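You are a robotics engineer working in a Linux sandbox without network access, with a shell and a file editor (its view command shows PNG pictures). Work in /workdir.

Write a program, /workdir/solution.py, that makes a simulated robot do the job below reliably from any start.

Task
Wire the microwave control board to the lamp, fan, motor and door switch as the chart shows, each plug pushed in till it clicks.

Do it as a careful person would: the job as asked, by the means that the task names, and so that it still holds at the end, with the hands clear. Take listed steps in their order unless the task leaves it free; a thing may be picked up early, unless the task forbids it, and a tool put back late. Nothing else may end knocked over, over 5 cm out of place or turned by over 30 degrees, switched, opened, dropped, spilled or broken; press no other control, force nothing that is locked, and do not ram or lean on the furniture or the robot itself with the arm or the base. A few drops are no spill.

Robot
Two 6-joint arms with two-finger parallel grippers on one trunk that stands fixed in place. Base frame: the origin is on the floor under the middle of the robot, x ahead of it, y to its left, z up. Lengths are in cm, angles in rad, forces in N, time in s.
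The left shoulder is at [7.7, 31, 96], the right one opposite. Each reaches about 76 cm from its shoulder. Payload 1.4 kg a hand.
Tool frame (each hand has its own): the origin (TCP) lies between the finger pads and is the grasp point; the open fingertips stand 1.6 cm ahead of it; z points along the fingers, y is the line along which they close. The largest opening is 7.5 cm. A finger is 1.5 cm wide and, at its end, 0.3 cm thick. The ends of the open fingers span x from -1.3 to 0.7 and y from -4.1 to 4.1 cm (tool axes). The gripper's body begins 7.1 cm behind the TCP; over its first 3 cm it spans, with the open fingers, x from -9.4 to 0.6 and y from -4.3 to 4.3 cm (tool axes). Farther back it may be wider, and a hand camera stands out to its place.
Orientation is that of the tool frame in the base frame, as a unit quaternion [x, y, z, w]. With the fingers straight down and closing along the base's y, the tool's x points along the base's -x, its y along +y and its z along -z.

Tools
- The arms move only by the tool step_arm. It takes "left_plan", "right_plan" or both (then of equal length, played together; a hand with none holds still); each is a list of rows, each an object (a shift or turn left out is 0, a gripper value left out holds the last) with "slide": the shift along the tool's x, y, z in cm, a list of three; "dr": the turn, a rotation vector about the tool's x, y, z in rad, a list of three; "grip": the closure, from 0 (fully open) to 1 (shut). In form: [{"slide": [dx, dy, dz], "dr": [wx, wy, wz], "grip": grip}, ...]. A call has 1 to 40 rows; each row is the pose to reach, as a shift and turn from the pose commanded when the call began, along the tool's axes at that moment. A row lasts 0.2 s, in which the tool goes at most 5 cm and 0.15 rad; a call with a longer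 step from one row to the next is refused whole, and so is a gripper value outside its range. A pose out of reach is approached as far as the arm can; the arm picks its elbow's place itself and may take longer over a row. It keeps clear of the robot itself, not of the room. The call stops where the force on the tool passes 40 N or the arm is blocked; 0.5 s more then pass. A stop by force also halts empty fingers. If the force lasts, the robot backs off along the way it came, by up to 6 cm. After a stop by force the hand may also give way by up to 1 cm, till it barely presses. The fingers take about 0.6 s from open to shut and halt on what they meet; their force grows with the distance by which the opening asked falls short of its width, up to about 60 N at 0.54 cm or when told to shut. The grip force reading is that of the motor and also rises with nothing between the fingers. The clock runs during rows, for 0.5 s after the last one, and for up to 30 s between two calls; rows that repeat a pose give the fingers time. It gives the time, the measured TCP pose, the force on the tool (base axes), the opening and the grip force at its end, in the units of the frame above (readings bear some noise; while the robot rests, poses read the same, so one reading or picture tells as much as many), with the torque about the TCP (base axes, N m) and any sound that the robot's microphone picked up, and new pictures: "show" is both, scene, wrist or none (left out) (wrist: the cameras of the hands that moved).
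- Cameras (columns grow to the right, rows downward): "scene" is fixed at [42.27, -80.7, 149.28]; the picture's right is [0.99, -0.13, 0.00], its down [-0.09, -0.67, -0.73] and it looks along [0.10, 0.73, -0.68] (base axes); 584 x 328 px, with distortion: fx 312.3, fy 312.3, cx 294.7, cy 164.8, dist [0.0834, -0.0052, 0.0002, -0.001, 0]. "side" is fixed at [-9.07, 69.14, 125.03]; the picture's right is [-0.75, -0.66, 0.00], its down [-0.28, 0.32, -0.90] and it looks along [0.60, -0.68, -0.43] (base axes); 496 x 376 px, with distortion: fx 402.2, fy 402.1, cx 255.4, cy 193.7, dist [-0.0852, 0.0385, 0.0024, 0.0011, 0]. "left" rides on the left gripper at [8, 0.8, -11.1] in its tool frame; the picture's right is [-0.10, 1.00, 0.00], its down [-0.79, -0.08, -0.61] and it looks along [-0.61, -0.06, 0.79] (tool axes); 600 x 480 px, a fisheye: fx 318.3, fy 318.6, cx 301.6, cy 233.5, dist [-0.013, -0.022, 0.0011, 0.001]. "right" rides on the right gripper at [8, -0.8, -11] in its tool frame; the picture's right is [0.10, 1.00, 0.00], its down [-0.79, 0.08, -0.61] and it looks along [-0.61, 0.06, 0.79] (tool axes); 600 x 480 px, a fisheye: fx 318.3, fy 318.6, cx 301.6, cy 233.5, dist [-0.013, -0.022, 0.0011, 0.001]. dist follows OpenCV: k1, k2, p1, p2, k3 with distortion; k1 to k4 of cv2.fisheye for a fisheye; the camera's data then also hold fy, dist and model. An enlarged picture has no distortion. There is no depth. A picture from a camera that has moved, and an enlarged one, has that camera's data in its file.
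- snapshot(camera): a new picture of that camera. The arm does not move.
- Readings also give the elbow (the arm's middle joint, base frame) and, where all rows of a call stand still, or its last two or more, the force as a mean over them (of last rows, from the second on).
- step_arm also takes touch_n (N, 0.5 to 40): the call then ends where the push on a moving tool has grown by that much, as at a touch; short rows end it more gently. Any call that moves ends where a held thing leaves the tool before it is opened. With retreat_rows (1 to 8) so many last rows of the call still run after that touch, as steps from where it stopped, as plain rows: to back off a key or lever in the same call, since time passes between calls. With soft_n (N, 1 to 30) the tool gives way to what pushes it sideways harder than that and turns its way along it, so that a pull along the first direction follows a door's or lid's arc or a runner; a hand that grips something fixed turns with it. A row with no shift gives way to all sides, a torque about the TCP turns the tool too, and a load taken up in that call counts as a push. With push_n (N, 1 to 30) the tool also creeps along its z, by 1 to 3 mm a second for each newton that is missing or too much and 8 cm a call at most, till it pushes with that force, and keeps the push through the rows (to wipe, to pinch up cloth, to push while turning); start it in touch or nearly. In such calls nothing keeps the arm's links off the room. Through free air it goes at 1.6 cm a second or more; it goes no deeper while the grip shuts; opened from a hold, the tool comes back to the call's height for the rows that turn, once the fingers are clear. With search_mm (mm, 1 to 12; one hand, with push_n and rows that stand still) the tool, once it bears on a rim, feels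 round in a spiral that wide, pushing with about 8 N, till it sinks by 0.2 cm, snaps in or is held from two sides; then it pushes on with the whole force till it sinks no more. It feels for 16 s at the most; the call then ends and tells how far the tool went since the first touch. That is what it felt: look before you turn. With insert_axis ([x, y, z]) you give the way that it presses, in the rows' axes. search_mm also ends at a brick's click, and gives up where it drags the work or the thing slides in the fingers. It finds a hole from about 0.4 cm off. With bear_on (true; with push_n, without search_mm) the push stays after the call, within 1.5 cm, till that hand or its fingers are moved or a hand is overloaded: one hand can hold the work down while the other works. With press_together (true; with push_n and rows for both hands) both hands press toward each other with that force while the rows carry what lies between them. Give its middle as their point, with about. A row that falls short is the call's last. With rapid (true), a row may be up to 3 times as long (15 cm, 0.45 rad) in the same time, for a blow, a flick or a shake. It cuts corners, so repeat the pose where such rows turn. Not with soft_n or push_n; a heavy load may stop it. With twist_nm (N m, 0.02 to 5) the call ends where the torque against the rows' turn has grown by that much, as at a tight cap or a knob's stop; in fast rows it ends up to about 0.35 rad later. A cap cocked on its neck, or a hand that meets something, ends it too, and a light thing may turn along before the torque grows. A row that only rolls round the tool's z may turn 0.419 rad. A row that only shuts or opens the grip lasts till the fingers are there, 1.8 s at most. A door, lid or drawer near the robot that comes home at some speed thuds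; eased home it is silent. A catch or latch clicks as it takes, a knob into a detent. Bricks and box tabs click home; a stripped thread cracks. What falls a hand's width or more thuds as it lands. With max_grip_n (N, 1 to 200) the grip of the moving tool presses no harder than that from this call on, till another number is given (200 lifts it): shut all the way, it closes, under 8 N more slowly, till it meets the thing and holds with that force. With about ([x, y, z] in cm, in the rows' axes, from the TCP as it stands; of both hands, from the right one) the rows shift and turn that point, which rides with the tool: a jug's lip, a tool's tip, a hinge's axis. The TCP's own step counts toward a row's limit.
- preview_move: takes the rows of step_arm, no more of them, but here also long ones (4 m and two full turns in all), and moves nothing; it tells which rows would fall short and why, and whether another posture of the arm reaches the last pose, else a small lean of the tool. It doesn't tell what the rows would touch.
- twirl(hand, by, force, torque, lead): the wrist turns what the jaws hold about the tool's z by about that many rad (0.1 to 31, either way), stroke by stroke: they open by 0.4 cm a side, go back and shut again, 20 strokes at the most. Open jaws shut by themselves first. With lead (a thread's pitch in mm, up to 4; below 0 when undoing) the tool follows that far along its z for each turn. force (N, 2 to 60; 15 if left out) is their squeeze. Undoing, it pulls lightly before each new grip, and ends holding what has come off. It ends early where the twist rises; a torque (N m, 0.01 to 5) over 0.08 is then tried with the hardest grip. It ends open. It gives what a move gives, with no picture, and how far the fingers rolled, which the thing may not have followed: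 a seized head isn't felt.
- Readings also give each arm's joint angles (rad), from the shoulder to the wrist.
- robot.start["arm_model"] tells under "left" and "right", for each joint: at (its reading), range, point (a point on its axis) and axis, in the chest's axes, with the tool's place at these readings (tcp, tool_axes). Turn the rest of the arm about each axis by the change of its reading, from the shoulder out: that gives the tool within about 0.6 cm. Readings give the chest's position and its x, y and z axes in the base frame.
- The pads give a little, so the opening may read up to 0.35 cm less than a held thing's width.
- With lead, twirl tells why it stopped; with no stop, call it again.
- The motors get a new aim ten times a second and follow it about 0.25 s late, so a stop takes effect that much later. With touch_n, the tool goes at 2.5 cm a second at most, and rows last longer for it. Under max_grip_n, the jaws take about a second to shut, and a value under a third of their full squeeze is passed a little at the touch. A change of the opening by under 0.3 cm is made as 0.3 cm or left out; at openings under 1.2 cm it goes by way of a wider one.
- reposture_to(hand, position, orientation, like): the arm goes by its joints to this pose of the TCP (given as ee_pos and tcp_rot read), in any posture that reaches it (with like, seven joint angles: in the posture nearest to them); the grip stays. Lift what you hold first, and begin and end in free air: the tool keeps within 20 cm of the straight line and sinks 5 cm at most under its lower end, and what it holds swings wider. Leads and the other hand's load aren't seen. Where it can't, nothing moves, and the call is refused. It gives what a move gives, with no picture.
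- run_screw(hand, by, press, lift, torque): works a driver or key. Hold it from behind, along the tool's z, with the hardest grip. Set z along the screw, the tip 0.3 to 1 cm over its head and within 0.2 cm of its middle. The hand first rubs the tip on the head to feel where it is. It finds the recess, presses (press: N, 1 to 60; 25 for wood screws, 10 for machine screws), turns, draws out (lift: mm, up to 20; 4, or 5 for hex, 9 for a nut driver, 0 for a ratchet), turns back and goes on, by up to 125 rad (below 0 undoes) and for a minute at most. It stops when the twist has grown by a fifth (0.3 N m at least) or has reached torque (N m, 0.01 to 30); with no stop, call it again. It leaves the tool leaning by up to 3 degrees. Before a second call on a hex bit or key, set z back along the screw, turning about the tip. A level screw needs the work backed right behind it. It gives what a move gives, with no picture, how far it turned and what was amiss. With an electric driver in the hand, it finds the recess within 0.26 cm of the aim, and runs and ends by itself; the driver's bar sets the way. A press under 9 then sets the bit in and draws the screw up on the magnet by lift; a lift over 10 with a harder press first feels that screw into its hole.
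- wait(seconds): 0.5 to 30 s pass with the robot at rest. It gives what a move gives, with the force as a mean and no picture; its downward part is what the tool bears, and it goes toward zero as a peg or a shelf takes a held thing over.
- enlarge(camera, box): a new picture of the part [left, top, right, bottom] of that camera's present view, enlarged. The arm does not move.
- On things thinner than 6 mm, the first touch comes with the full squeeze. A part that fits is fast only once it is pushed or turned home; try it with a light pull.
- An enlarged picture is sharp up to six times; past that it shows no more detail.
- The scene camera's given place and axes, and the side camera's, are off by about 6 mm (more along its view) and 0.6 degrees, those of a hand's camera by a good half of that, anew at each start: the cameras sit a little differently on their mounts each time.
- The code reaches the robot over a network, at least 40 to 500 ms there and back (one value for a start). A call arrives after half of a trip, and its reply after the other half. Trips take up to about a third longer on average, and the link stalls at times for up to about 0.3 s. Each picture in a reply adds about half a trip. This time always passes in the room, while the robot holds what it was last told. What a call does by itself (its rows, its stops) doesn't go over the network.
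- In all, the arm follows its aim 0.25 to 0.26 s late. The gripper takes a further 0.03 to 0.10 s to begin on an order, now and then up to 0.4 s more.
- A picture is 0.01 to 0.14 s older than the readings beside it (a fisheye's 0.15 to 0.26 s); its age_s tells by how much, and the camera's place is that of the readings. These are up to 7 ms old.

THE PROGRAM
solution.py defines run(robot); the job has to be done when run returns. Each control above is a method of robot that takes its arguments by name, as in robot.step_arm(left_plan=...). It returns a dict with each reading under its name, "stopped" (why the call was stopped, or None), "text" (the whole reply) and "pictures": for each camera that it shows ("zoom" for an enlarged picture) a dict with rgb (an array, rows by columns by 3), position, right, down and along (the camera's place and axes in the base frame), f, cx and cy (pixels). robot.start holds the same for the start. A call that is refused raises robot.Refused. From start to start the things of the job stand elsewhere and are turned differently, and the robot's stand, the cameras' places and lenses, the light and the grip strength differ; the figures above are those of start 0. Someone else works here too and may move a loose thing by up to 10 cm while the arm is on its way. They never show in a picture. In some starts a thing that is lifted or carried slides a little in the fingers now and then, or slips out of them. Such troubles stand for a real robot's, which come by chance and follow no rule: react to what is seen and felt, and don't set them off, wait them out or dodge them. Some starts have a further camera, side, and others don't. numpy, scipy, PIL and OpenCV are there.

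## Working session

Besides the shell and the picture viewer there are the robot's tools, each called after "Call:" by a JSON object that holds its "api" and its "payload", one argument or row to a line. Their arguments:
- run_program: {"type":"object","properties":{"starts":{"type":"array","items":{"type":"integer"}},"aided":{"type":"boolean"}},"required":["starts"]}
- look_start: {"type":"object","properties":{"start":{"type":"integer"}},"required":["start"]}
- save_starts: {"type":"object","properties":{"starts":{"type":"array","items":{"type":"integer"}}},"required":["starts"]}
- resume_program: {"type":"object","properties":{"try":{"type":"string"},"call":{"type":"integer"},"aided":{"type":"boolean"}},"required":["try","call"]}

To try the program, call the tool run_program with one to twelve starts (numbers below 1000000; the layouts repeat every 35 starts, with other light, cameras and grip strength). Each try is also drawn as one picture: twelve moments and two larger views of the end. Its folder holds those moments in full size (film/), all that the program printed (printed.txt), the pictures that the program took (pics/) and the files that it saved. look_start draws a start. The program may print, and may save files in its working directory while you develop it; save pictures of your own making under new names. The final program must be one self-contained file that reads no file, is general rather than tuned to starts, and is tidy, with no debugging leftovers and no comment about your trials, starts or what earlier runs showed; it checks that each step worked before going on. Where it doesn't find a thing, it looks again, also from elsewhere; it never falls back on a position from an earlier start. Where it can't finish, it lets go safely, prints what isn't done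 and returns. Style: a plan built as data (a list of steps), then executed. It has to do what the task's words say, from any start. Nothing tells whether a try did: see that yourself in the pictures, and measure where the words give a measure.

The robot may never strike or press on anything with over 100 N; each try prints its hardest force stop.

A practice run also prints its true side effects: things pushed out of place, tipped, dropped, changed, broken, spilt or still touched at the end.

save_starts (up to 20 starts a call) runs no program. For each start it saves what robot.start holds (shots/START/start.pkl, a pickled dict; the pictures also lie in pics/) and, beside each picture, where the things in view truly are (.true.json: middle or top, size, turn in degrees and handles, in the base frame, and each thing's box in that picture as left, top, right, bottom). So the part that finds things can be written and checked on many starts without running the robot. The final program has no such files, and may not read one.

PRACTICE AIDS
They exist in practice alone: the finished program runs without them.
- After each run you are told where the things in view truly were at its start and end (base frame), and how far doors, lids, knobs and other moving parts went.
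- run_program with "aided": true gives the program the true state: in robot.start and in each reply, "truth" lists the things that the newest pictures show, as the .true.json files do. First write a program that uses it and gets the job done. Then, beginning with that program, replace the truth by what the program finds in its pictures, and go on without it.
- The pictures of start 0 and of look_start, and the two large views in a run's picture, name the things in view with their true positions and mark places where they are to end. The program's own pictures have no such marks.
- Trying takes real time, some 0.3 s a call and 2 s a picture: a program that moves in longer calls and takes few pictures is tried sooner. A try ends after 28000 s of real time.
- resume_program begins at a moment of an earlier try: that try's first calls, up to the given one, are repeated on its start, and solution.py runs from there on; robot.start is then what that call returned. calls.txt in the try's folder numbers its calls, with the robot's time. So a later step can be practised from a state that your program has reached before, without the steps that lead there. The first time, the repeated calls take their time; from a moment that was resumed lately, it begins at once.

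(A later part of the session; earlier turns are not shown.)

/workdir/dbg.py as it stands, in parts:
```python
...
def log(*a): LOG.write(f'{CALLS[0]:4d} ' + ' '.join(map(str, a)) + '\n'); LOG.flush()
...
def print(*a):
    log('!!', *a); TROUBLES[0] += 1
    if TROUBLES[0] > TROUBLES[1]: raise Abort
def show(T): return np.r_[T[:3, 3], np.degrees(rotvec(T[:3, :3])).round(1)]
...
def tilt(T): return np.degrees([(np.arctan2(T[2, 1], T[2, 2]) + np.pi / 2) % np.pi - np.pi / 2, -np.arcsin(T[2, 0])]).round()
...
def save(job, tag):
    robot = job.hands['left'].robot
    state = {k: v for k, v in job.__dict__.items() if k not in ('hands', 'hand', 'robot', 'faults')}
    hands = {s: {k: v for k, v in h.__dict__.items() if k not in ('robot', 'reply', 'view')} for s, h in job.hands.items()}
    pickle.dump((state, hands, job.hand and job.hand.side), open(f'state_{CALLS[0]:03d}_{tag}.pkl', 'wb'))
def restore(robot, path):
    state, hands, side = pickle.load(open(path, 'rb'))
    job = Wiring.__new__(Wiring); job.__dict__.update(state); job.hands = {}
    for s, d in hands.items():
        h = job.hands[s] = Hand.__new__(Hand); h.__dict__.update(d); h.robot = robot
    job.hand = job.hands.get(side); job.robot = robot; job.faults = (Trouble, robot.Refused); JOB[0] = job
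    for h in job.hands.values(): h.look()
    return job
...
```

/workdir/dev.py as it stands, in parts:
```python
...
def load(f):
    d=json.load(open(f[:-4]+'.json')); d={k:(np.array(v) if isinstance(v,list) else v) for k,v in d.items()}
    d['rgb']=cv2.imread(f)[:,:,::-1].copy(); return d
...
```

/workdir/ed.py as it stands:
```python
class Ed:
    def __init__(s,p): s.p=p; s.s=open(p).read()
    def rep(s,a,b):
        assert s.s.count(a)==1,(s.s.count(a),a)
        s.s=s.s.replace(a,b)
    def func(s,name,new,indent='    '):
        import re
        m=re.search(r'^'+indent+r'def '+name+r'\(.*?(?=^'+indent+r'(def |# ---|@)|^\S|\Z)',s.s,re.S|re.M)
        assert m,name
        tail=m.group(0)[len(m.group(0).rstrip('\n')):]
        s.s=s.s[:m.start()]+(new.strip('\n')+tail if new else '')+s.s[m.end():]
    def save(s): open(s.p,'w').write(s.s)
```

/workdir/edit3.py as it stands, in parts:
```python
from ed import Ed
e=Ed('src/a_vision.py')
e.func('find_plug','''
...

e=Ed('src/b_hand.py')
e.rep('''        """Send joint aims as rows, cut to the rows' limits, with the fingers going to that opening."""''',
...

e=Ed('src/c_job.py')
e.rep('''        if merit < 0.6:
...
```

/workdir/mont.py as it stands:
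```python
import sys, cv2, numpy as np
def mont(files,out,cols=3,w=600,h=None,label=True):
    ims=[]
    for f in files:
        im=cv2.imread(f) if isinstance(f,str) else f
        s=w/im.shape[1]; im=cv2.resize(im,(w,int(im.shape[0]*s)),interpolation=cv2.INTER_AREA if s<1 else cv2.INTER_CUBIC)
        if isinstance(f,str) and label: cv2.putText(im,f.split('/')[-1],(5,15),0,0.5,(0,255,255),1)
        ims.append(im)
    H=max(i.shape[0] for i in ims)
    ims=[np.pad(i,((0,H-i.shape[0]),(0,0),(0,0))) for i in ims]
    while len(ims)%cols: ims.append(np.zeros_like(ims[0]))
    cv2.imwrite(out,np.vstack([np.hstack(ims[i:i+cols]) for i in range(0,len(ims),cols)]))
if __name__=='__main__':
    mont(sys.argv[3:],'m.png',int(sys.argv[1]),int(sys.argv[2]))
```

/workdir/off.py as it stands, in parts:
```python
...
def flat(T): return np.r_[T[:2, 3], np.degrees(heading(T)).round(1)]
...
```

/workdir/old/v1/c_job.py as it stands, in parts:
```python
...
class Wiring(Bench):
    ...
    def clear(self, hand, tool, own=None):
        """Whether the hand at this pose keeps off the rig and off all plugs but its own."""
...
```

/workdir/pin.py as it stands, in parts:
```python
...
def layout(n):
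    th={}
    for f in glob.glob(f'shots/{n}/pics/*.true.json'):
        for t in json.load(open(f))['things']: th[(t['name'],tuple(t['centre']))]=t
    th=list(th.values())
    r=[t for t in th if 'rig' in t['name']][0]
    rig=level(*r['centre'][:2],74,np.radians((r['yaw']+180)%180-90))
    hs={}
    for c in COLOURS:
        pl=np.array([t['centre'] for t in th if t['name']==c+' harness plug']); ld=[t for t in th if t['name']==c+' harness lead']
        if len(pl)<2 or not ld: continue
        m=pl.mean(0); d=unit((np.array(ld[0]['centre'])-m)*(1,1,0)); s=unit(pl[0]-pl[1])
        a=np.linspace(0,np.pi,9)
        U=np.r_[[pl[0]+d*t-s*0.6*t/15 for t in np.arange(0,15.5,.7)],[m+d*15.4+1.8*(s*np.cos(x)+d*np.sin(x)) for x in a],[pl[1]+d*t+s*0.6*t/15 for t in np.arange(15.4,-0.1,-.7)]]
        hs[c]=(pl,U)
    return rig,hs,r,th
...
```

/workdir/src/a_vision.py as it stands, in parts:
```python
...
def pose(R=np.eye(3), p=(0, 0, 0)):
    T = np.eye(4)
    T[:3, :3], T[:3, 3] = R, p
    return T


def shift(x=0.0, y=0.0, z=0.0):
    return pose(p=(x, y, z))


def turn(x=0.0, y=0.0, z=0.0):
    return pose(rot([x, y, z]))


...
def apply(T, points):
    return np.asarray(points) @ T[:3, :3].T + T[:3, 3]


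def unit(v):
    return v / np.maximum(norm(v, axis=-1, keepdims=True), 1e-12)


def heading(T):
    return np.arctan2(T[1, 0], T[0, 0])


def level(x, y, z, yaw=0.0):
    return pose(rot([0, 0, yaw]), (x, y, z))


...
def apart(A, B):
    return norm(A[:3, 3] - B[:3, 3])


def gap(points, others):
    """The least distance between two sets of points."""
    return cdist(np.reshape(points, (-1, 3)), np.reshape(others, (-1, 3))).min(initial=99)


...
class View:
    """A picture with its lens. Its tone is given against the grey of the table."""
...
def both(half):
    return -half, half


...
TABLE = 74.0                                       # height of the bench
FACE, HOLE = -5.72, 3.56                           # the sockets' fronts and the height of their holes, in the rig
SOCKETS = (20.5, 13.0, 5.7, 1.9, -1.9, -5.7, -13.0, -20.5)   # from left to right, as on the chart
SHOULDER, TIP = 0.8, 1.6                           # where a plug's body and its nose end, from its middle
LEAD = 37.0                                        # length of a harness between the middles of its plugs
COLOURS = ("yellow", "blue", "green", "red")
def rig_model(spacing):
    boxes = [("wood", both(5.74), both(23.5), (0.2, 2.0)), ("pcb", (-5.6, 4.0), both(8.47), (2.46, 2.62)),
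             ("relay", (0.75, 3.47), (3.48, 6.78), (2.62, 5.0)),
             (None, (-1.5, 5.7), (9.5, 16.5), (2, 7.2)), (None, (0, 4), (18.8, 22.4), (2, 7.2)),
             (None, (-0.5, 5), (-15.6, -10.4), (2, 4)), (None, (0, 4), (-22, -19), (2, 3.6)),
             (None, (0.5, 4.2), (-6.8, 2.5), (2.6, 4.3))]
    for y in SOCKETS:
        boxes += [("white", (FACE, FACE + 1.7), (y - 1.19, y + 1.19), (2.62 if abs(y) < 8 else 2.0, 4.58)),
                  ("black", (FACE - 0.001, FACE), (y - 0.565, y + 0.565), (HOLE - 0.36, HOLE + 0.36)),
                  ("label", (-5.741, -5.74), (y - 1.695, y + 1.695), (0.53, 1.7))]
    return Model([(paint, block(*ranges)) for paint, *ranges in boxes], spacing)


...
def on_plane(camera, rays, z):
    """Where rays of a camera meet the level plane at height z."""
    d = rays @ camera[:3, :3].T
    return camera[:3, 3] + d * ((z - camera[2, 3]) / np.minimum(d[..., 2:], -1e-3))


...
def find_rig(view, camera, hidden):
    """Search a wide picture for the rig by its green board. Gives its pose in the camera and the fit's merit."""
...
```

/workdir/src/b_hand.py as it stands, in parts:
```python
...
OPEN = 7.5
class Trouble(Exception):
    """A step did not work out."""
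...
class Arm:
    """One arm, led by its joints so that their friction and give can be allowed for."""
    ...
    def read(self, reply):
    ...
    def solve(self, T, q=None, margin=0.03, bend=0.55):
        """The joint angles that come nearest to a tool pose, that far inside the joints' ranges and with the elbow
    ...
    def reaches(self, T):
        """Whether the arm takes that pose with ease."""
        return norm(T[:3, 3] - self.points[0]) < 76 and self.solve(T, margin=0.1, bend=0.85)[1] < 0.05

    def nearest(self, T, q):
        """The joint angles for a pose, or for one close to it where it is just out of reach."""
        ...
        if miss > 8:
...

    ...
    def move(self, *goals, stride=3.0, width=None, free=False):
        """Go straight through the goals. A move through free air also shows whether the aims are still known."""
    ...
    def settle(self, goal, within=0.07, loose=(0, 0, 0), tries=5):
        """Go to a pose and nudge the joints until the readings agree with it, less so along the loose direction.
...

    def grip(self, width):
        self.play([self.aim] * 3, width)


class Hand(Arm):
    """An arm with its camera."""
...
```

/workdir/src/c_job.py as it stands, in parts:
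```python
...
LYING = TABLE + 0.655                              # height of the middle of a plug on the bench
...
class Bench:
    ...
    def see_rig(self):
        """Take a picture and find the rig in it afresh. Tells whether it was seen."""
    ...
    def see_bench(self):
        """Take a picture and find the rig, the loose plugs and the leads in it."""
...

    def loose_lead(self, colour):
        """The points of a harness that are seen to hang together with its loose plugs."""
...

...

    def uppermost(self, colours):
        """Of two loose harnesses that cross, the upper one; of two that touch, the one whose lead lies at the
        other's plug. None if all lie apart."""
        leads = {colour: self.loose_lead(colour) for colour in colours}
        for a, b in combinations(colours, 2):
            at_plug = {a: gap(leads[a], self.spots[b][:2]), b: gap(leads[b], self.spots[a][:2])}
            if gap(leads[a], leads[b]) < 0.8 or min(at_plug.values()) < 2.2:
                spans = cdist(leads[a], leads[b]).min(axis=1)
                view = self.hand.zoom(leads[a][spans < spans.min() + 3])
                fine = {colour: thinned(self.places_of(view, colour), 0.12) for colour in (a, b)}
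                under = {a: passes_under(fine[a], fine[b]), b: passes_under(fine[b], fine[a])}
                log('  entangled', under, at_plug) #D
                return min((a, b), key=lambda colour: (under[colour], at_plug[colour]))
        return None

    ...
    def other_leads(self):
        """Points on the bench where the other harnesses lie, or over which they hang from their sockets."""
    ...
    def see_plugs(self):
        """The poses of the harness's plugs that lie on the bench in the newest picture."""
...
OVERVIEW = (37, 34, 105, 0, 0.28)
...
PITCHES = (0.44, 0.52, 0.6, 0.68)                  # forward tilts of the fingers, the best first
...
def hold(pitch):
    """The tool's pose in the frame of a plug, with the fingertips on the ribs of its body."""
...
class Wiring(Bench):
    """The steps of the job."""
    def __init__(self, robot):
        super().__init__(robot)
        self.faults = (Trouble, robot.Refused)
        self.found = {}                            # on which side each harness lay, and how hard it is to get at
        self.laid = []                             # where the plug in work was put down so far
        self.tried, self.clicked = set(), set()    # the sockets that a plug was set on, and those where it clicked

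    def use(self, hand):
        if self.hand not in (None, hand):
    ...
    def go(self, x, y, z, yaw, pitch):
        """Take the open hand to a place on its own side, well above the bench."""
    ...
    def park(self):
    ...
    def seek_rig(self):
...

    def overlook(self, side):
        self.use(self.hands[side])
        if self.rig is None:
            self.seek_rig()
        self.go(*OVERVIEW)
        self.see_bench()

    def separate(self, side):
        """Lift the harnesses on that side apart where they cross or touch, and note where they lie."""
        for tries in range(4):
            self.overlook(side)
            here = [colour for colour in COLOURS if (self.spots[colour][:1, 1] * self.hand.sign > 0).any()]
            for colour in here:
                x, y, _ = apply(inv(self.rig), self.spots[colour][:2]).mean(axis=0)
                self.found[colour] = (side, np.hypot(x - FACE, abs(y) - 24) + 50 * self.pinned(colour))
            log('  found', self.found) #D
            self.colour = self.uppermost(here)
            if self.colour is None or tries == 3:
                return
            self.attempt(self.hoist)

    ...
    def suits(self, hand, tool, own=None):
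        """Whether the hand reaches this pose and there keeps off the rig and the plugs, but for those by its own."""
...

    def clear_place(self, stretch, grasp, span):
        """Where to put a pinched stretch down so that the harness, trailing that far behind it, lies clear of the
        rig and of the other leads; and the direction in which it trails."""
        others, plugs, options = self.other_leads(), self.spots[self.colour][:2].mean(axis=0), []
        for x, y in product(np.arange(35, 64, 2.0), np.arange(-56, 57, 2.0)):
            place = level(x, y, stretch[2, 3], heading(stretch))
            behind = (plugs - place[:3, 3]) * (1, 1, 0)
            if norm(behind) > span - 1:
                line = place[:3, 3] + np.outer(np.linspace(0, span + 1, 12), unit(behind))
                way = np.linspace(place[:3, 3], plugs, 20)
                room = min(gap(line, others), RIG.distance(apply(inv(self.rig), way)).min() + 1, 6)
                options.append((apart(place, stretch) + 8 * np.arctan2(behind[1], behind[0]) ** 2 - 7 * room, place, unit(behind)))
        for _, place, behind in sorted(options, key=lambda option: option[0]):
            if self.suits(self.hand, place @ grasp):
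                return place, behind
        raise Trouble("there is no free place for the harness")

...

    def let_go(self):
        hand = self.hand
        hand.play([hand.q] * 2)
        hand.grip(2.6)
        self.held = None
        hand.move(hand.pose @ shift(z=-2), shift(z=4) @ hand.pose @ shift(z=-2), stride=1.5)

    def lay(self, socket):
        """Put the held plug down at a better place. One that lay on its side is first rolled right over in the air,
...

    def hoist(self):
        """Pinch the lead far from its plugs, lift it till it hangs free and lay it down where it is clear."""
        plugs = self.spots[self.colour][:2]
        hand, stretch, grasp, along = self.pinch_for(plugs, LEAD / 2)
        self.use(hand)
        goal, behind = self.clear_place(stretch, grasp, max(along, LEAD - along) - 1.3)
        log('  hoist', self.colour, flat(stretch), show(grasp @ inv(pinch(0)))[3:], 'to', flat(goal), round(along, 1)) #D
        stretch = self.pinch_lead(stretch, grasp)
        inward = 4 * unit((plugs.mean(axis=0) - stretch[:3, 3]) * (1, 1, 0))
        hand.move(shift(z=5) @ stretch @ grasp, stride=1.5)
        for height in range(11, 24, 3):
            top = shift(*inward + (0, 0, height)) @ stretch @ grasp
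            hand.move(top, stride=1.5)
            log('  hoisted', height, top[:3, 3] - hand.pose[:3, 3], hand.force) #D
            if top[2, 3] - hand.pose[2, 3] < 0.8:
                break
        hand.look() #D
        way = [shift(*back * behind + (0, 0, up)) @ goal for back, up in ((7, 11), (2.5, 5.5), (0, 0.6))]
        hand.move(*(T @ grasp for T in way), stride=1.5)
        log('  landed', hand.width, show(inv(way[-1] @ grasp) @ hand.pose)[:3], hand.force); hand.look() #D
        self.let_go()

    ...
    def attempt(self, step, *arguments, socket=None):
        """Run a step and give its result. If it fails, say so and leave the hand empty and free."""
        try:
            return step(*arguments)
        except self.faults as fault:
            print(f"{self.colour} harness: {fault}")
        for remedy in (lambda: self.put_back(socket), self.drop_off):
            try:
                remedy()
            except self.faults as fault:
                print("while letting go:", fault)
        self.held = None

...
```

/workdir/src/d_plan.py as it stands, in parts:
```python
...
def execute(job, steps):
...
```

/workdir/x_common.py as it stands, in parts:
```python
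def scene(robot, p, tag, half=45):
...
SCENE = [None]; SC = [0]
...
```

```bash
cd /workdir && cat > rigs.py <<'E'
exec(open('off.py').read())
out={}
for n in range(35):
    th=[t for f in glob.glob(f'shots/{n}/pics/*.true.json') for t in json.load(open(f))['things']]
    r=[t for t in th if 'rig' in t['name']]
    if r: out[n]=level(*r[0]['centre'][:2],74,np.radians((r[0]['yaw']+180)%180-90)); print(n,flat(out[n]),r[0]['foot_top_z']); continue
    st=pickle.load(open(f'shots/{n}/start.pkl','rb'))
    p=dict(st['pictures']['scene']); K=np.array([[p['f'],0,p['cx']],[0,p['fy'],p['cy']],[0,0,1]])
    p['rgb']=cv2.undistort(p['rgb'],K,np.array(p['dist'])); v=View(p)
    T,m=find_rig(v,v.given,None)
    if T is None: print(n,'none'); continue
    W=v.given@T; e=on_plane(v.given,unit(T[:3,3]),74)
    out[n]=level(*e,heading(W)); print(n,flat(out[n]),round(m,2),'est')
pickle.dump(out,open('rigs.pkl','wb'))
E
python3 rigs.py
```

```text
0 [50.53 -4.79 -7.8 ] 0.9 est
1 [55.3 -8.6 -9. ] [74.0, 81.2]
2 [55.17 -0.75 -3.  ] 0.59 est
3 [51.6  3.7  1. ] [74.0, 81.2]
4 [ 51.34  26.69 -19.2 ] 0.17 est
5 [60.03  8.12  1.8 ] 0.58 est
6 [61.92 -0.58 37.4 ] 0.29 est
7 [51.6  3.4  5. ] [74.0, 81.4]
8 [ 62.39   3.76 -30.9 ] 0.28 est
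9 [51.8 -8.  -9. ] [74.0, 81.2]
10 [52.6  2.3  3. ] [74.0, 81.2]
11 [52.8  1.  -9. ] [74.0, 81.2]
12 [53.4  5.5  4. ] [74.0, 81.2]
13 [51.54  7.29 -6.2 ] 0.8 est
14 [54.8  2.1  7. ] [74.0, 81.4]
15 [55.9  6.9 -5. ] [74.0, 81.2]
16 [ 53.06 -10.25  12.5 ] 0.57 est
17 [53.22  8.19 -4.3 ] 0.59 est
18 [54.46  1.98 -9.1 ] 0.86 est
19 [ 54.3   0.8 -12. ] [74.0, 81.2]
20 [62.07  4.85 17.5 ] 0.28 est
21 [ 61.88   9.4  -10.  ] 0.6 est
22 [52.85 -4.38 -1.1 ] 0.92 est
23 [ 66.86  -4.76 -35.9 ] 0.33 est
24 [50.3  2.4  0. ] [74.0, 81.2]
25 [53.7  3.   8. ] [74.0, 81.4]
26 [61.06  9.8  -3.6 ] 0.45 est
27 [54.03 -7.85  9.2 ] 0.77 est
28 [56.4 13.1  7. ] [74.0, 81.2]
29 [56.2 -2.4 -1. ] [74.0, 81.2]
30 [ 56.57   0.36 -10.4 ] 0.52 est
31 [53.44  2.29  0.5 ] 0.57 est
32 [ 53.2  -7.6 -10. ] [74.0, 81.3]
33 [54.   6.8 10. ] [74.0, 81.4]
34 [53.4  2.9  8. ] [74.0, 81.4]
```

```bash
cd /workdir && cat > rigs2.py <<'E'
exec(open('off.py').read())
out=pickle.load(open('rigs.pkl','rb'))
for n in (0,2,4,5,6,8,13,16,17,18,20,21,22,23,26,27,30,31):
    got=None
    for d in sorted(glob.glob('runs/*_start*'))[::-1]:
        if int(d.split('start')[1])%35==n and os.path.exists(d+'/log.txt'):
            t=open(d+'/log.txt').read()
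            m=re.match(r'(?:.*\n){0,3}? +\d   +rig \[([^\]]*)\]',t)
            if m: x,y,a=map(float,m.group(1).split()); got=level(x,y,74,np.radians(a)); break
    if got is not None: print(n,flat(got),'log'); out[n]=got; continue
    st=pickle.load(open(f'shots/{n}/start.pkl','rb')); best=(None,0)
    for side in ('left','right'):
        v=View(st['pictures'][side])
        try: T,m=find_rig(v,v.given,None)
        except Exception as e: continue
        if m>best[1]: best=(level(*on_plane(v.given,unit(T[:3,3]),74),heading(v.given@T)),m)
    print(n,best[0] is not None and flat(best[0]),round(best[1],2),'scene',flat(out[n]))
    if best[1]>0.45: out[n]=best[0]
pickle.dump(out,open('rigs.pkl','wb'))
E
python3 rigs2.py
```

```text
0 [52.47 -3.93 -9.5 ] log
2 [57.73 -1.45 -3.4 ] 0.6 scene [55.17 -0.75 -3.  ]
4 [51.3  -5.45 16.6 ] 0.59 scene [ 51.34  26.69 -19.2 ]
5 [59.27  8.83 -0.4 ] log
6 [53.99 -3.01  3.3 ] log
8 [48.19 -0.6   3.9 ] 0.57 scene [ 62.39   3.76 -30.9 ]
13 [54.13  7.15 -6.7 ] log
16 [53.57 -8.8  13.8 ] log
17 [55.09  6.14 -6.  ] 0.5 scene [53.22  8.19 -4.3 ]
18 [47.91  4.11 -3.8 ] 0.59 scene [54.46  1.98 -9.1 ]
20 [49.95  8.82 -5.  ] 0.59 scene [62.07  4.85 17.5 ]
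21 [56.29  6.3  -9.  ] 0.54 scene [ 61.88   9.4  -10.  ]
22 [53.19 -5.38 -2.3 ] log
23 [51.41 -1.25 -3.5 ] 0.63 scene [ 66.86  -4.76 -35.9 ]
26 [58.77  2.58  3.1 ] 0.49 scene [61.06  9.8  -3.6 ]
27 [53.9  -7.33 10.2 ] log
30 [ 49.57   0.09 -14.7 ] 0.56 scene [ 56.57   0.36 -10.4 ]
31 [53.82  0.57 -1.4 ] 0.57 scene [53.44  2.29  0.5 ]
```

```bash
cd /workdir && python3 - <<'E'
s=open('pin.py').read()
s=s.replace("""    r=[t for t in th if 'rig' in t['name']][0]
    rig=level(*r['centre'][:2],74,np.radians((r['yaw']+180)%180-90))""","""    r=([t for t in th if 'rig' in t['name']]+[dict(foot_top_z=None)])[0]
    rig=pickle.load(open('rigs.pkl','rb'))[n]""")
open('pin.py','w').write(s)
E
python3 pin.py
```

```text
7 yellow [51.6  3.4  5. ] top [74.0, 81.4] depth 4.4 fwd,diag,slide,diagb,back [6.5, 8.0, 13.0, 17.0, None]
13 green [54.13  7.15 -6.7 ] top None depth -0.1 fwd,diag,slide,diagb,back [12.5, 1.5, 1.0, 2.0, 10.5]
14 yellow [54.8  2.1  7. ] top [74.0, 81.4] depth 5.3 fwd,diag,slide,diagb,back [7.0, 9.0, 9.5, 13.5, 24.5]
23 yellow [51.41 -1.25 -3.5 ] top None depth 5.7 fwd,diag,slide,diagb,back [13.0, 12.0, 8.5, 11.5, 19.5]
25 blue [53.7  3.   8. ] top [74.0, 81.4] depth 4.3 fwd,diag,slide,diagb,back [6.0, 7.5, 7.0, 10.0, 22.0]
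30 green [ 49.57   0.09 -14.7 ] top None depth -0.2 fwd,diag,slide,diagb,back [9.0, 1.5, 1.0, 1.5, 17.0]
32 green [ 53.2  -7.6 -10. ] top [74.0, 81.3] depth 0.2 fwd,diag,slide,diagb,back [11.0, 2.0, 1.5, 2.0, 8.0]
33 red [54.   6.8 10. ] top [74.0, 81.4] depth 2.4 fwd,diag,slide,diagb,back [12.0, 5.0, 4.0, 5.0, 10.5]
34 yellow [53.4  2.9  8. ] top [74.0, 81.4] depth 2.9 fwd,diag,slide,diagb,back [5.0, 6.0, 4.5, 6.0, 24.5]
```

View /workdir/m.png

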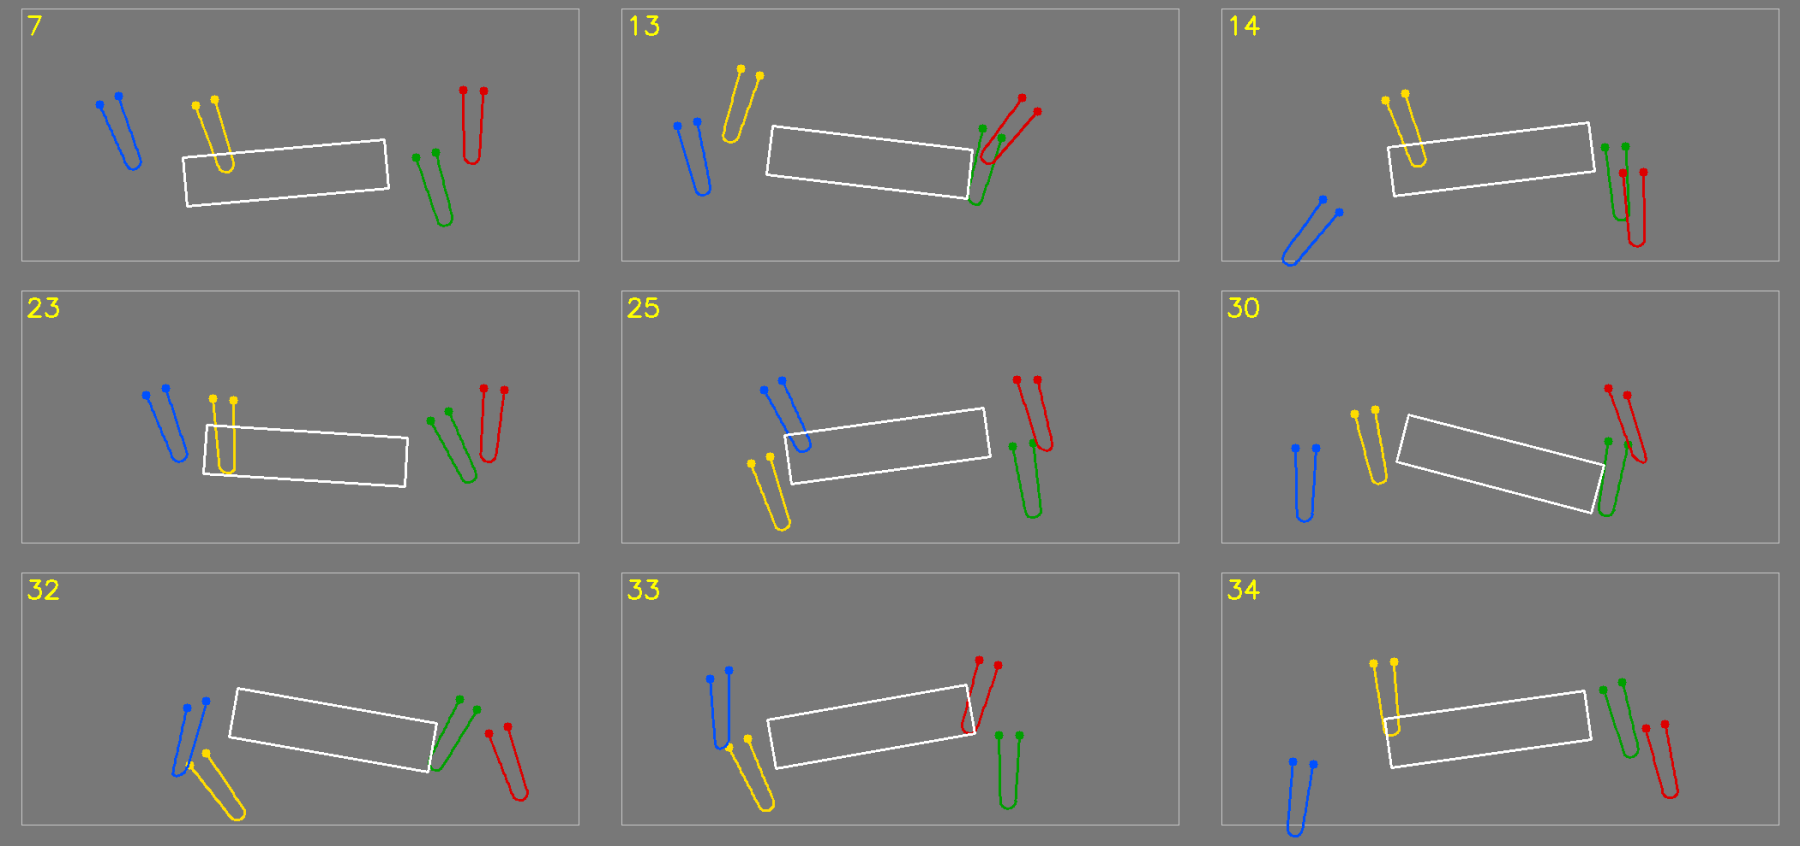

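```bash
cd /workdir && cat > rch.py <<'E'
exec(open('off.py').read())
rigs=pickle.load(open('rigs.pkl','rb'))
for n in range(35):
    class R: start=pickle.load(open(f'shots/{n}/start.pkl','rb'))
    row=[]
    for side,k in (('right',2),('left',4)):
        A=Arm(R,side)
        def elbow(rig,p):
            T=rig@shift(FACE-TIP+1,SOCKETS[k],HOLE)@hold(p); q,m=A.solve(T,margin=0.1,bend=0.1)
            return q[2] if m<0.05 else -1
        e=[round(elbow(rigs[n],p),2) for p in (0.44,0.6,0.68,0.8)]
        need=next((d for d in np.arange(0,20,.5) if elbow(rigs[n]@shift(0,A.sign*d),0.6)>0.85),None)
        row.append(f'{side}->{k} {e} need {need}')
    if 'need 0.0' not in row[0] or 'need 0.0' not in row[1]: print(n,flat(rigs[n]),'|'.join(r for r in row if 'need 0.0' not in r))
print(A.limits)
E
python3 rch.py
```

```text
4 [51.3  -5.45 16.6 ] left->4 [0.56, 0.84, 0.94, 1.05] need 0.5
5 [59.27  8.83 -0.4 ] right->2 [-1, -1, -1, -1] need 8.0
13 [54.13  7.15 -6.7 ] right->2 [-1, -1, 0.3, 0.74] need 4.0
15 [55.9  6.9 -5. ] right->2 [-1, -1, -1, 0.73] need 5.0
16 [53.57 -8.8  13.8 ] left->4 [-1, -1, 0.31, 0.68] need 3.5
17 [55.09  6.14 -6.  ] right->2 [-1, -1, 0.54, 0.83] need 4.0
19 [ 54.3   0.8 -12. ] right->2 [0.24, 0.83, 0.96, 1.11] need 0.5
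20 [49.95  8.82 -5.  ] right->2 [-1, 0.46, 0.69, 0.9] need 2.5
21 [56.29  6.3  -9.  ] right->2 [-1, -1, -1, 0.46] need 6.0
27 [53.9  -7.33 10.2 ] left->4 [-1, 0.68, 0.83, 1.01] need 1.5
28 [56.4 13.1  7. ] right->2 [-1, -1, -1, 0.5] need 8.0
[[-2.58  3.02]
 [-1.54  2.06]
 [ 0.03  3.05]
 [-1.54  1.54]
 [ 0.03  3.11]
 [-2.06  2.06]]
```

```bash
cd /workdir && mkdir -p old/v3 && cp src/* old/v3/ && cat > edit4.py <<'E'
from ed import Ed
b=Ed('src/b_hand.py')
b.rep('''    def grip(self, width):''','''    def haul(self, goals):
        """Take a heavy load through the goals, aiming as far beyond each as the soft joints fall short of it."""
        lead = np.zeros(3)
        for goal in goals:
            for _ in range(6):
                if self.play(np.linspace(self.aim, self.nearest(shift(*lead) @ goal, self.aim), 4)[1:]):
                    raise Trouble("the load doesn't follow")
                miss = goal[:3, 3] - self.pose[:3, 3]
                log('  haul', lead, show(inv(goal) @ self.pose), miss, self.force, self.width) #D
                lead += 0.8 * miss
                if norm(miss) < 0.7:
                    break

    def relax(self):
        """Ease off whatever force the arm exerts."""
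        self.play(np.linspace(self.aim, self.q, 4)[1:])

    def grip(self, width):''')
b.save()

c=Ed('src/c_job.py')
c.rep('''        self.found = {}                            # on which side each harness lay, and how hard it is to get at
''','''        self.found = {}                            # on which side each harness lay, and how hard it is to get at
        self.overlap, self.room = {}, {}           # by side: how far the rig has to slide off a lead, and can slide
        self.slid = 0.0                            # how far to the left the rig has been slid
''')
c.rep('''        self.tried, self.clicked = set(), set()    # the sockets that a plug was set on, and those where it clicked
''','''        self.tried, self.clicked = set(), set()    # the sockets that a plug was set on, and those where it clicked
        self.checked = set()                       # those seen to be in order since anything was last touched
''')
c.rep('''        self.faults = (Trouble, robot.Refused)
''','''        self.faults = (Trouble, robot.Refused, ValueError, IndexError)
''')
c.func('overlook','''
    def overlook(self, side):
        """Look over the bench on that side. Gives the harnesses that lie there."""
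        self.use(self.hands[side])
        if self.rig is None:
            self.seek_rig()
        self.go(*OVERVIEW)
        self.see_bench()
        return [colour for colour in COLOURS if (self.spots[colour][:1, 1] * self.hand.sign > 0).any()]

    def note(self, side):
        """Note the harnesses on that side, and how they lie against the rig's end."""
        here = self.overlook(side)
        for colour in here:
            x, y, _ = apply(inv(self.rig), self.spots[colour][:2]).mean(axis=0)
            self.found[colour] = (side, np.hypot(x - FACE, abs(y) - END))
        self.room[side] = min((self.past_end(colour, self.rig) for colour in here), default=99)
        self.overlap[side] = max((4 - self.past_end(colour, self.rig) for colour in here if self.pinned(colour)), default=0)
        log('  found', self.found, self.room, self.overlap) #D
''')
c.func('separate','''
    def separate(self, side):
        """Lift the harnesses on that side apart where they cross or touch."""
        for _ in range(3):
            self.colour = self.uppermost(self.overlook(side))
            if self.colour is None:
                return
            self.attempt(self.hoist, self.rig)
''')
c.func('free','''
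    def free(self, side):
        """Where the rig stands on a harness, slide it off and lay the harness aside."""
        sign, freed = self.hands[side].sign, set()
        for _ in range(6):
            pinned = [colour for colour in self.overlook(side) if self.pinned(colour)]
            home, freed = self.rig @ shift(0, -self.slid), freed | set(pinned)
            in_the_way = [colour for colour in freed if self.past_end(colour, home) < 1.5]
            log('  free', pinned, {colour: round(self.past_end(colour, home), 1) for colour in freed}, round(self.slid, 1)) #D
            if pinned:
                self.colour = pinned[0]
                way = np.clip(4 - self.past_end(self.colour, self.rig), 3, 16)
                self.attempt(self.slide_rig, -sign * min(way, 20 - abs(self.slid)))
            elif in_the_way:
                self.colour = in_the_way[0]
                self.attempt(self.hoist, home)
            else:
                return self.return_rig(side)

    def return_rig(self, side):
        """Slide the rig back to where it stood."""
        for _ in range(3):
            if abs(self.slid) > 2:
                self.use(self.hands[side])
                self.attempt(self.slide_rig, -self.slid)
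''')
c.func('tow','''
    def slide_rig(self, way):
        """Lift the rig's near end by its last socket, and slide the rig that far to the left."""
        hand, lift = self.hand, 0.05
        handle = shift(FACE + 2.05, hand.sign * SOCKETS[0], 2.8)
        pitch = next((p for p in PITCHES if all(hand.reaches(self.rig @ shift(0, y) @ handle @ hold(p)) for y in (0, way))), PITCHES[-1])
        hand.move(shift(z=9) @ self.rig @ handle @ hold(pitch), width=4.5, free=True)
        for up in (3.5, 0):
            if not self.see_rig():
                raise Trouble("the rig is out of sight")
            hand.settle(shift(z=up) @ self.rig @ handle @ hold(pitch), 0.25)
        self.checked.clear()
        hand.grip(0)
        log('  slide', round(way, 1), pitch, hand.width, hand.force) #D
        if not 2.0 < hand.width < 2.6:
            raise Trouble("the fingers didn't close on the socket")
        foot = self.rig @ shift(0, -hand.sign * END)
        grasp = inv(foot) @ hand.pose
        stops = [(0, lift / 2), *((y, lift) for y in np.linspace(0, way, 2 + int(abs(way) / 2.5))), (way, lift / 2), (way, 0)]
        try:
            hand.haul([foot @ shift(0, y) @ turn(x=hand.sign * angle) @ grasp for y, angle in stops])
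        finally:
            gone = (inv(foot) @ hand.pose)[1, 3] - grasp[1, 3]
            self.slid, self.rig = self.slid + gone, self.rig @ shift(0, gone)
            hand.relax()
            self.let_go()
''')
c.rep('''    def uppermost(self, colours):''','''    def past_end(self, colour, rig):
        """How far beyond the near end of the rig at that pose a loose harness begins; below zero if it is alongside."""
        x, y, _ = apply(inv(rig), self.loose_lead(colour)).T
        return (y[np.abs(x) < 14] * self.hand.sign).min(initial=99) - END

    def uppermost(self, colours):''')
c.func('let_go','''
    def let_go(self):
        hand = self.hand
        hand.relax()
        hand.grip(min(max(2.6, hand.width + 1.2), OPEN))
        self.held = None
        hand.move(hand.pose @ shift(z=-2), shift(z=4) @ hand.pose @ shift(z=-2), stride=1.5)
''')
c.func('clear_place','''
    def clear_place(self, stretch, grasp, span, rig):
        """Where to put a pinched stretch down so that the harness, trailing that far behind it, lies clear of the other
        leads and beside the rig at that pose, with its plugs in reach; and the direction in which it trails."""
        hand, others, options = self.hand, self.other_leads(), []
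        trail = heading(level(0, 0, 0, np.arctan2(*(self.spots[self.colour][:2].mean(axis=0) - stretch[:3, 3])[1::-1])))
        for x, y, yaw in product(np.arange(34, 50, 2.0), np.arange(18, 57, 2.0) * hand.sign, np.arange(-0.9, 1, 0.3)):
            end = level(x, y, LYING, yaw) @ shift(span)
            line = np.linspace((x, y, TABLE), end @ (2, 0, 0, 1) @ np.eye(4, 3), 12)
            beside = (apply(inv(rig), line)[:, 1] * hand.sign).min() - END
            if np.abs(line[:, 1]).max() < 58:
                cost = (0.5 * norm(line[0] - stretch[:3, 3]) + 8 * yaw ** 2 + 3 * abs(yaw - trail) + 0.5 * apart(end, rig)
                        + 90 / (0.5 + min(gap(line, others), 9)) + 4 * max(0, 9 - beside))
                options.append((cost, level(x, y, stretch[2, 3], heading(stretch) + yaw - trail), end))
        for _, place, end in sorted(options, key=lambda option: option[0]):
            if hand.reaches(end @ hold(0.6)) and self.suits(hand, place @ grasp):
                return place, end[:3, 0]
        raise Trouble("there is no free place for the harness")
''')
c.rep('''    def hoist(self):
        """Pinch the lead far from its plugs, lift it till it hangs free and lay it down where it is clear."""''','''    def hoist(self, rig):
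        """Pinch the lead far from its plugs, lift it till it hangs free and lay it down clear of the rig at that pose."""''')
c.rep("max(along, LEAD - along) - 1.3)","max(along, LEAD - along) - 1.3, rig)")
c.rep('''            print(f"{self.colour} harness: {fault}")
''','''            if not isinstance(fault, Trouble): log(traceback.format_exc()) #D
            print(f"{self.colour} harness: {fault}")
''')
c.save()
a=Ed('src/a_vision.py')
a.rep('''SOCKETS = (''','''END = 23.5                                         # half the rig's length
SOCKETS = (''')
a.rep('both(5.74), both(23.5)','both(5.74), both(END)')
a.save()
d=Ed('dbg.py')
d.rep("job.faults = (Trouble, robot.Refused)","job.faults = (Trouble, robot.Refused, ValueError, IndexError)")
d.save()
E
python3 edit4.py && python3 - <<'E'
import re
s=open('/workdir/src/c_job.py').read()
s=s.replace("""        trail = heading(level(0, 0, 0, np.arctan2(*(self.spots[self.colour][:2].mean(axis=0) - stretch[:3, 3])[1::-1])))
""","""        dx, dy, _ = self.spots[self.colour][:2].mean(axis=0) - stretch[:3, 3]
        trail = np.arctan2(dy, dx)
""").replace("end @ (2, 0, 0, 1) @ np.eye(4, 3), 12)","apply(end, (2, 0, 0)), 12)")
open('/workdir/src/c_job.py','w').write(s)
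E
cat x_common.py > e34.py; cat >> e34.py <<'E'
def experiment(robot):
    job = Wiring(robot); SCENE[0] = robot.start['pictures']['scene']
    execute(job, [(name, dict(side=side)) for side in ("right", "left") for name in ("prepare", "note")])
    haul = Hand.haul
    def spy(hand, goals):
        for part in (goals,):
            play = hand.play; n = [0]
            def p(*a):
                r = play(*a); n[0] += 1
                if n[0] in (5, 9): scene(robot, apply(job.rig, (0, 12 * hand.sign, 0)), 'haul', 60)
                return r
            hand.play = p
            try: haul(hand, part)
            finally: del hand.play
    Hand.haul = spy
    for side in ('left', 'right'):
        if job.overlap[side]:
            job.free(side)
            for job.colour in job.overlook(side): log('==', job.colour, [(flat(p), tilt(p)) for p in job.see_plugs()])
    job.park()
E
./build.sh e34.py
```

```text
1681 solution.py
```

Call:
{"api": "run_program", "payload": {
  "starts": [7,14,23,25,33,32],
  "aided": true
}}

```text
start 7: the program ran to its end; ended at 32 s after 23 calls; force stops 0; side effects: none; picture: runs/033_start7/film.png
truly, at the start (base frame, cm): yellow harness lead middle [58.2, 18.9, 74.2]; yellow harness plug middle [67.4, 24.5, 74.6], turned -72.0 degrees; yellow harness plug middle [68.9, 19.9, 74.6], turned -72.0 degrees; blue harness lead middle [58.8, 40.8, 74.2]; blue harness plug middle [67.7, 46.9, 74.6], turned -68.0 degrees; blue harness plug middle [69.5, 42.5, 74.6], turned -68.0 degrees; red harness lead middle [60.5, -40.1, 74.2]; red harness plug middle [71.0, -37.9, 74.6], turned -91.0 degrees; red harness plug middle [70.9, -42.7, 74.6], turned -91.0 degrees; green harness lead middle [45.7, -32.3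, 74.2]; green harness plug middle [55.1, -27.0, 74.6], turned -73.0 degrees; green harness plug middle [56.5, -31.6, 74.6], turned -73.0 degrees; test rig middle [51.6, 3.4, 77.7], turned -85.0 degrees
truly, at the end (base frame, cm): yellow harness lead middle [58.2, 18.9, 74.2]; yellow harness plug middle [67.4, 24.5, 74.6], turned -72.0 degrees; yellow harness plug middle [68.9, 19.9, 74.6], turned -72.0 degrees; blue harness lead middle [58.8, 40.8, 74.2]; blue harness plug middle [67.7, 46.9, 74.6], turned -68.0 degrees; blue harness plug middle [69.5, 42.5, 74.6], turned -68.0 degrees; red harness lead middle [60.5, -40.1, 74.2]; red harness plug middle [71.0, -37.9, 74.6], turned -91.0 degrees; red harness plug middle [70.9, -42.7, 74.6], turned -91.0 degrees; green harness lead middle [45.7, -32.3, 74.2]; green harness plug middle [55.1, -27.0, 74.6], turned -73.0 degrees; green harness plug middle [56.5, -31.6, 74.6], turned -73.0 degrees
in 0 calls 23 troubles 0

start 14: the program ran to its end; ended at 34 s after 24 calls; force stops 0; side effects: none; picture: runs/033_start14/film.png
truly, at the start (base frame, cm): yellow harness lead middle [59.5, 20.9, 74.2]; yellow harness plug middle [68.6, 26.7, 74.6], turned -70.0 degrees; yellow harness plug middle [70.2, 22.2, 74.6], turned -70.0 degrees; blue harness lead middle [35.7, 45.9, 74.2]; blue harness plug middle [45.4, 41.4, 74.6], turned -128.0 degrees; blue harness plug middle [42.5, 37.6, 74.6], turned -128.0 degrees; red harness lead middle [41.2, -31.6, 74.4]; red harness plug middle [51.5, -28.6, 74.6], turned -87.0 degrees; red harness plug middle [51.8, -33.4, 74.6], turned -86.0 degrees; green harness lead middle [47.2, -27.8, 74.2]; green harness plug middle [57.5, -24.5, 74.6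], turned -85.0 degrees; green harness plug middle [57.8, -29.3, 74.6], turned -85.0 degrees; test rig middle [54.8, 2.1, 77.7], turned -83.0 degrees
truly, at the end (base frame, cm): yellow harness lead middle [59.5, 20.9, 74.2]; yellow harness plug middle [68.6, 26.7, 74.6], turned -70.0 degrees; yellow harness plug middle [70.2, 22.2, 74.6], turned -70.0 degrees; blue harness lead middle [35.7, 45.9, 74.2]; blue harness plug middle [45.4, 41.4, 74.6], turned -128.0 degrees; blue harness plug middle [42.5, 37.6, 74.6], turned -128.0 degrees; red harness lead middle [41.2, -31.6, 74.4]; red harness plug middle [51.5, -28.6, 74.6], turned -87.0 degrees; red harness plug middle [51.8, -33.4, 74.6], turned -86.0 degrees; green harness lead middle [47.2, -27.8, 74.2]; green harness plug middle [57.5, -24.5, 74.6], turned -85.0 degrees; green harness plug middle [57.8, -29.3, 74.6], turned -85.0 degrees
in 0 calls 24 troubles 0

start 23: the program ran to its end; ended at 387 s after 233 calls; force stops 0; side effects: hn rig was pushed out of place; picture: runs/033_start23/film.png
truly, at the start (base frame, cm): yellow harness lead middle [55.4, 17.5, 76.9]; yellow harness plug middle [64.7, 20.4, 74.6], turned -95.0 degrees; yellow harness plug middle [64.3, 15.6, 74.6], turned -95.0 degrees; blue harness lead middle [56.5, 30.0, 74.2]; blue harness plug middle [65.5, 35.9, 74.6], turned -69.0 degrees; blue harness plug middle [67.1, 31.4, 74.6], turned -69.0 degrees; red harness lead middle [56.6, -44.3, 74.2]; red harness plug middle [67.3, -42.8, 74.6], turned -95.0 degrees; red harness plug middle [66.8, -47.6, 74.6], turned -95.0 degrees; green harness lead middle [51.3, -37.1, 74.2]; green harness plug middle [59.7, -30.3, 74.6], turned -64.0 degrees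; green harness plug middle [61.8, -34.6, 74.6], turned -64.0 degrees
truly, at the end (base frame, cm): yellow harness lead middle [49.0, 1.8, 76.4]; yellow harness plug middle [51.7, 14.3, 74.6], turned -29.0 degrees; yellow harness plug middle [59.9, -0.7, 74.8], turned -91.0 degrees; blue harness lead middle [56.5, 30.0, 74.2]; blue harness plug middle [65.5, 35.9, 74.6], turned -69.0 degrees; blue harness plug middle [67.1, 31.4, 74.6], turned -69.0 degrees; red harness lead middle [56.5, -46.7, 74.2]; red harness plug middle [66.7, -45.0, 74.6], turned -69.0 degrees; red harness plug middle [66.8, -47.6, 74.6], turned -95.0 degrees; green harness lead middle [51.4, -41.1, 74.2]; green harness plug middle [58.6, -43.7, 74.7], turned -171.0 degrees; green harness plug middle [61.5, -45.6, 74.6], turned -90.0 degrees; test rig middle [54.4, -18.9, 77.7], turned -84.0 degrees
in 0 calls 221 troubles 3

start 25: the program ran to its end; ended at 171 s after 119 calls; force stops 0; side effects: none; picture: runs/033_start25/film.png
truly, at the start (base frame, cm): yellow harness lead middle [40.5, 29.2, 74.2]; yellow harness plug middle [49.6, 34.9, 74.6], turned -70.0 degrees; yellow harness plug middle [51.2, 30.4, 74.6], turned -71.0 degrees; blue harness lead middle [58.6, 25.0, 74.2]; blue harness plug middle [66.8, 31.8, 74.6], turned -63.0 degrees; blue harness plug middle [69.0, 27.5, 74.6], turned -63.0 degrees; red harness lead middle [59.3, -32.3, 74.2]; red harness plug middle [69.2, -27.2, 74.6], turned -89.0 degrees; red harness plug middle [69.3, -32.0, 74.6], turned -89.0 degrees; green harness lead middle [43.6, -30.2, 74.2]; green harness plug middle [53.6, -26.2, 74.6], turned -81.0 degrees; green harness plug middle [54.3, -31.0, 74.6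], turned -82.0 degrees; test rig middle [53.7, 3.0, 77.7], turned -82.0 degrees
truly, at the end (base frame, cm): yellow harness lead middle [40.5, 29.2, 74.2]; yellow harness plug middle [49.6, 34.9, 74.6], turned -70.0 degrees; yellow harness plug middle [51.2, 30.4, 74.6], turned -71.0 degrees; blue harness lead middle [53.5, 41.0, 74.3]; blue harness plug middle [61.8, 39.2, 74.6], turned -129.0 degrees; blue harness plug middle [63.3, 33.2, 74.6], turned -121.0 degrees; red harness lead middle [59.4, -32.5, 74.2]; red harness plug middle [69.2, -27.2, 74.6], turned -89.0 degrees; red harness plug middle [69.3, -32.0, 74.6], turned -89.0 degrees; green harness lead middle [43.6, -30.5, 74.2]; green harness plug middle [53.5, -29.8, 74.6], turned -105.0 degrees; green harness plug middle [54.3, -31.5, 74.6], turned -85.0 degrees
in 0 calls 115 troubles 0

start 33: the program ran to its end; ended at 191 s after 132 calls; force stops 0; side effects: none; picture: runs/033_start33/film.png
truly, at the start (base frame, cm): yellow harness lead middle [40.6, 33.4, 74.2]; yellow harness plug middle [49.1, 40.0, 74.6], turned -65.0 degrees; yellow harness plug middle [51.1, 35.6, 74.6], turned -65.0 degrees; blue harness lead middle [56.1, 41.8, 74.2]; blue harness plug middle [65.1, 44.4, 74.6], turned -65.0 degrees; blue harness plug middle [67.1, 40.0, 74.6], turned -65.0 degrees; red harness lead middle [59.0, -17.6, 74.2]; red harness plug middle [69.7, -18.3, 74.6], turned -107.0 degrees; red harness plug middle [68.3, -22.9, 74.6], turned -107.0 degrees; green harness lead middle [41.6, -25.2, 74.2]; green harness plug middle [52.1, -23.0, 74.6], turned -91.0 degrees; green harness plug middle [52.0, -27.8, 74.6], turned -91.0 degrees; test rig middle [54.0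, 6.8, 77.7], turned -80.0 degrees
truly, at the end (base frame, cm): yellow harness lead middle [40.6, 34.2, 74.2]; yellow harness plug middle [49.1, 40.0, 74.6], turned -65.0 degrees; yellow harness plug middle [51.1, 37.2, 74.6], turned -75.0 degrees; blue harness lead middle [56.1, 41.8, 74.2]; blue harness plug middle [65.1, 44.4, 74.6], turned -65.0 degrees; blue harness plug middle [67.1, 40.0, 74.6], turned -65.0 degrees; red harness lead middle [53.7, -33.5, 74.2]; red harness plug middle [60.6, -24.4, 74.6], turned -44.0 degrees; red harness plug middle [61.9, -28.2, 74.6], turned -41.0 degrees; green harness lead middle [41.6, -25.2, 74.2]; green harness plug middle [52.1, -23.0, 74.6], turned -91.0 degrees; green harness plug middle [52.0, -27.8, 74.6], turned -91.0 degrees
in 0 calls 128 troubles 0

start 32: the program ran to its end; ended at 283 s after 162 calls; force stops 0; side effects: none; picture: runs/033_start32/film.png
truly, at the start (base frame, cm): yellow harness lead middle [37.9, 17.7, 74.2]; yellow harness plug middle [45.0, 25.8, 74.7], turned -54.0 degrees; yellow harness plug middle [47.8, 21.9, 74.6], turned -54.0 degrees; blue harness lead middle [50.1, 26.5, 74.3]; blue harness plug middle [58.4, 26.5, 74.6], turned -70.0 degrees; blue harness plug middle [60.0, 21.9, 74.6], turned -70.0 degrees; red harness lead middle [43.2, -49.6, 74.2]; red harness plug middle [52.3, -43.9, 74.6], turned -71.0 degrees; red harness plug middle [53.9, -48.4, 74.6], turned -71.0 degrees; green harness lead middle [49.9, -34.1, 74.2]; green harness plug middle [60.3, -37.1, 74.6], turned -119.0 degrees; green harness plug middle [57.9, -41.3, 74.6], turned -119.0 degrees; test rig middle [53.2, -7.6, 77.7], turned -100.0 degrees
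truly, at the end (base frame, cm): yellow harness lead middle [37.9, 17.7, 74.2]; yellow harness plug middle [45.0, 25.8, 74.7], turned -54.0 degrees; yellow harness plug middle [47.8, 21.9, 74.6], turned -54.0 degrees; blue harness lead middle [50.1, 26.5, 74.3]; blue harness plug middle [58.4, 26.5, 74.6], turned -70.0 degrees; blue harness plug middle [60.0, 21.9, 74.6], turned -70.0 degrees; red harness lead middle [43.3, -49.6, 74.2]; red harness plug middle [52.5, -44.3, 74.6], turned -73.0 degrees; red harness plug middle [53.9, -48.4, 74.6], turned -71.0 degrees; green harness lead middle [47.2, -50.0, 74.5]; green harness plug middle [51.8, -35.3, 74.6], turned -16.0 degrees; green harness plug middle [55.6, -52.0, 74.6], turned -36.0 degrees
in 0 calls 160 troubles 2
```

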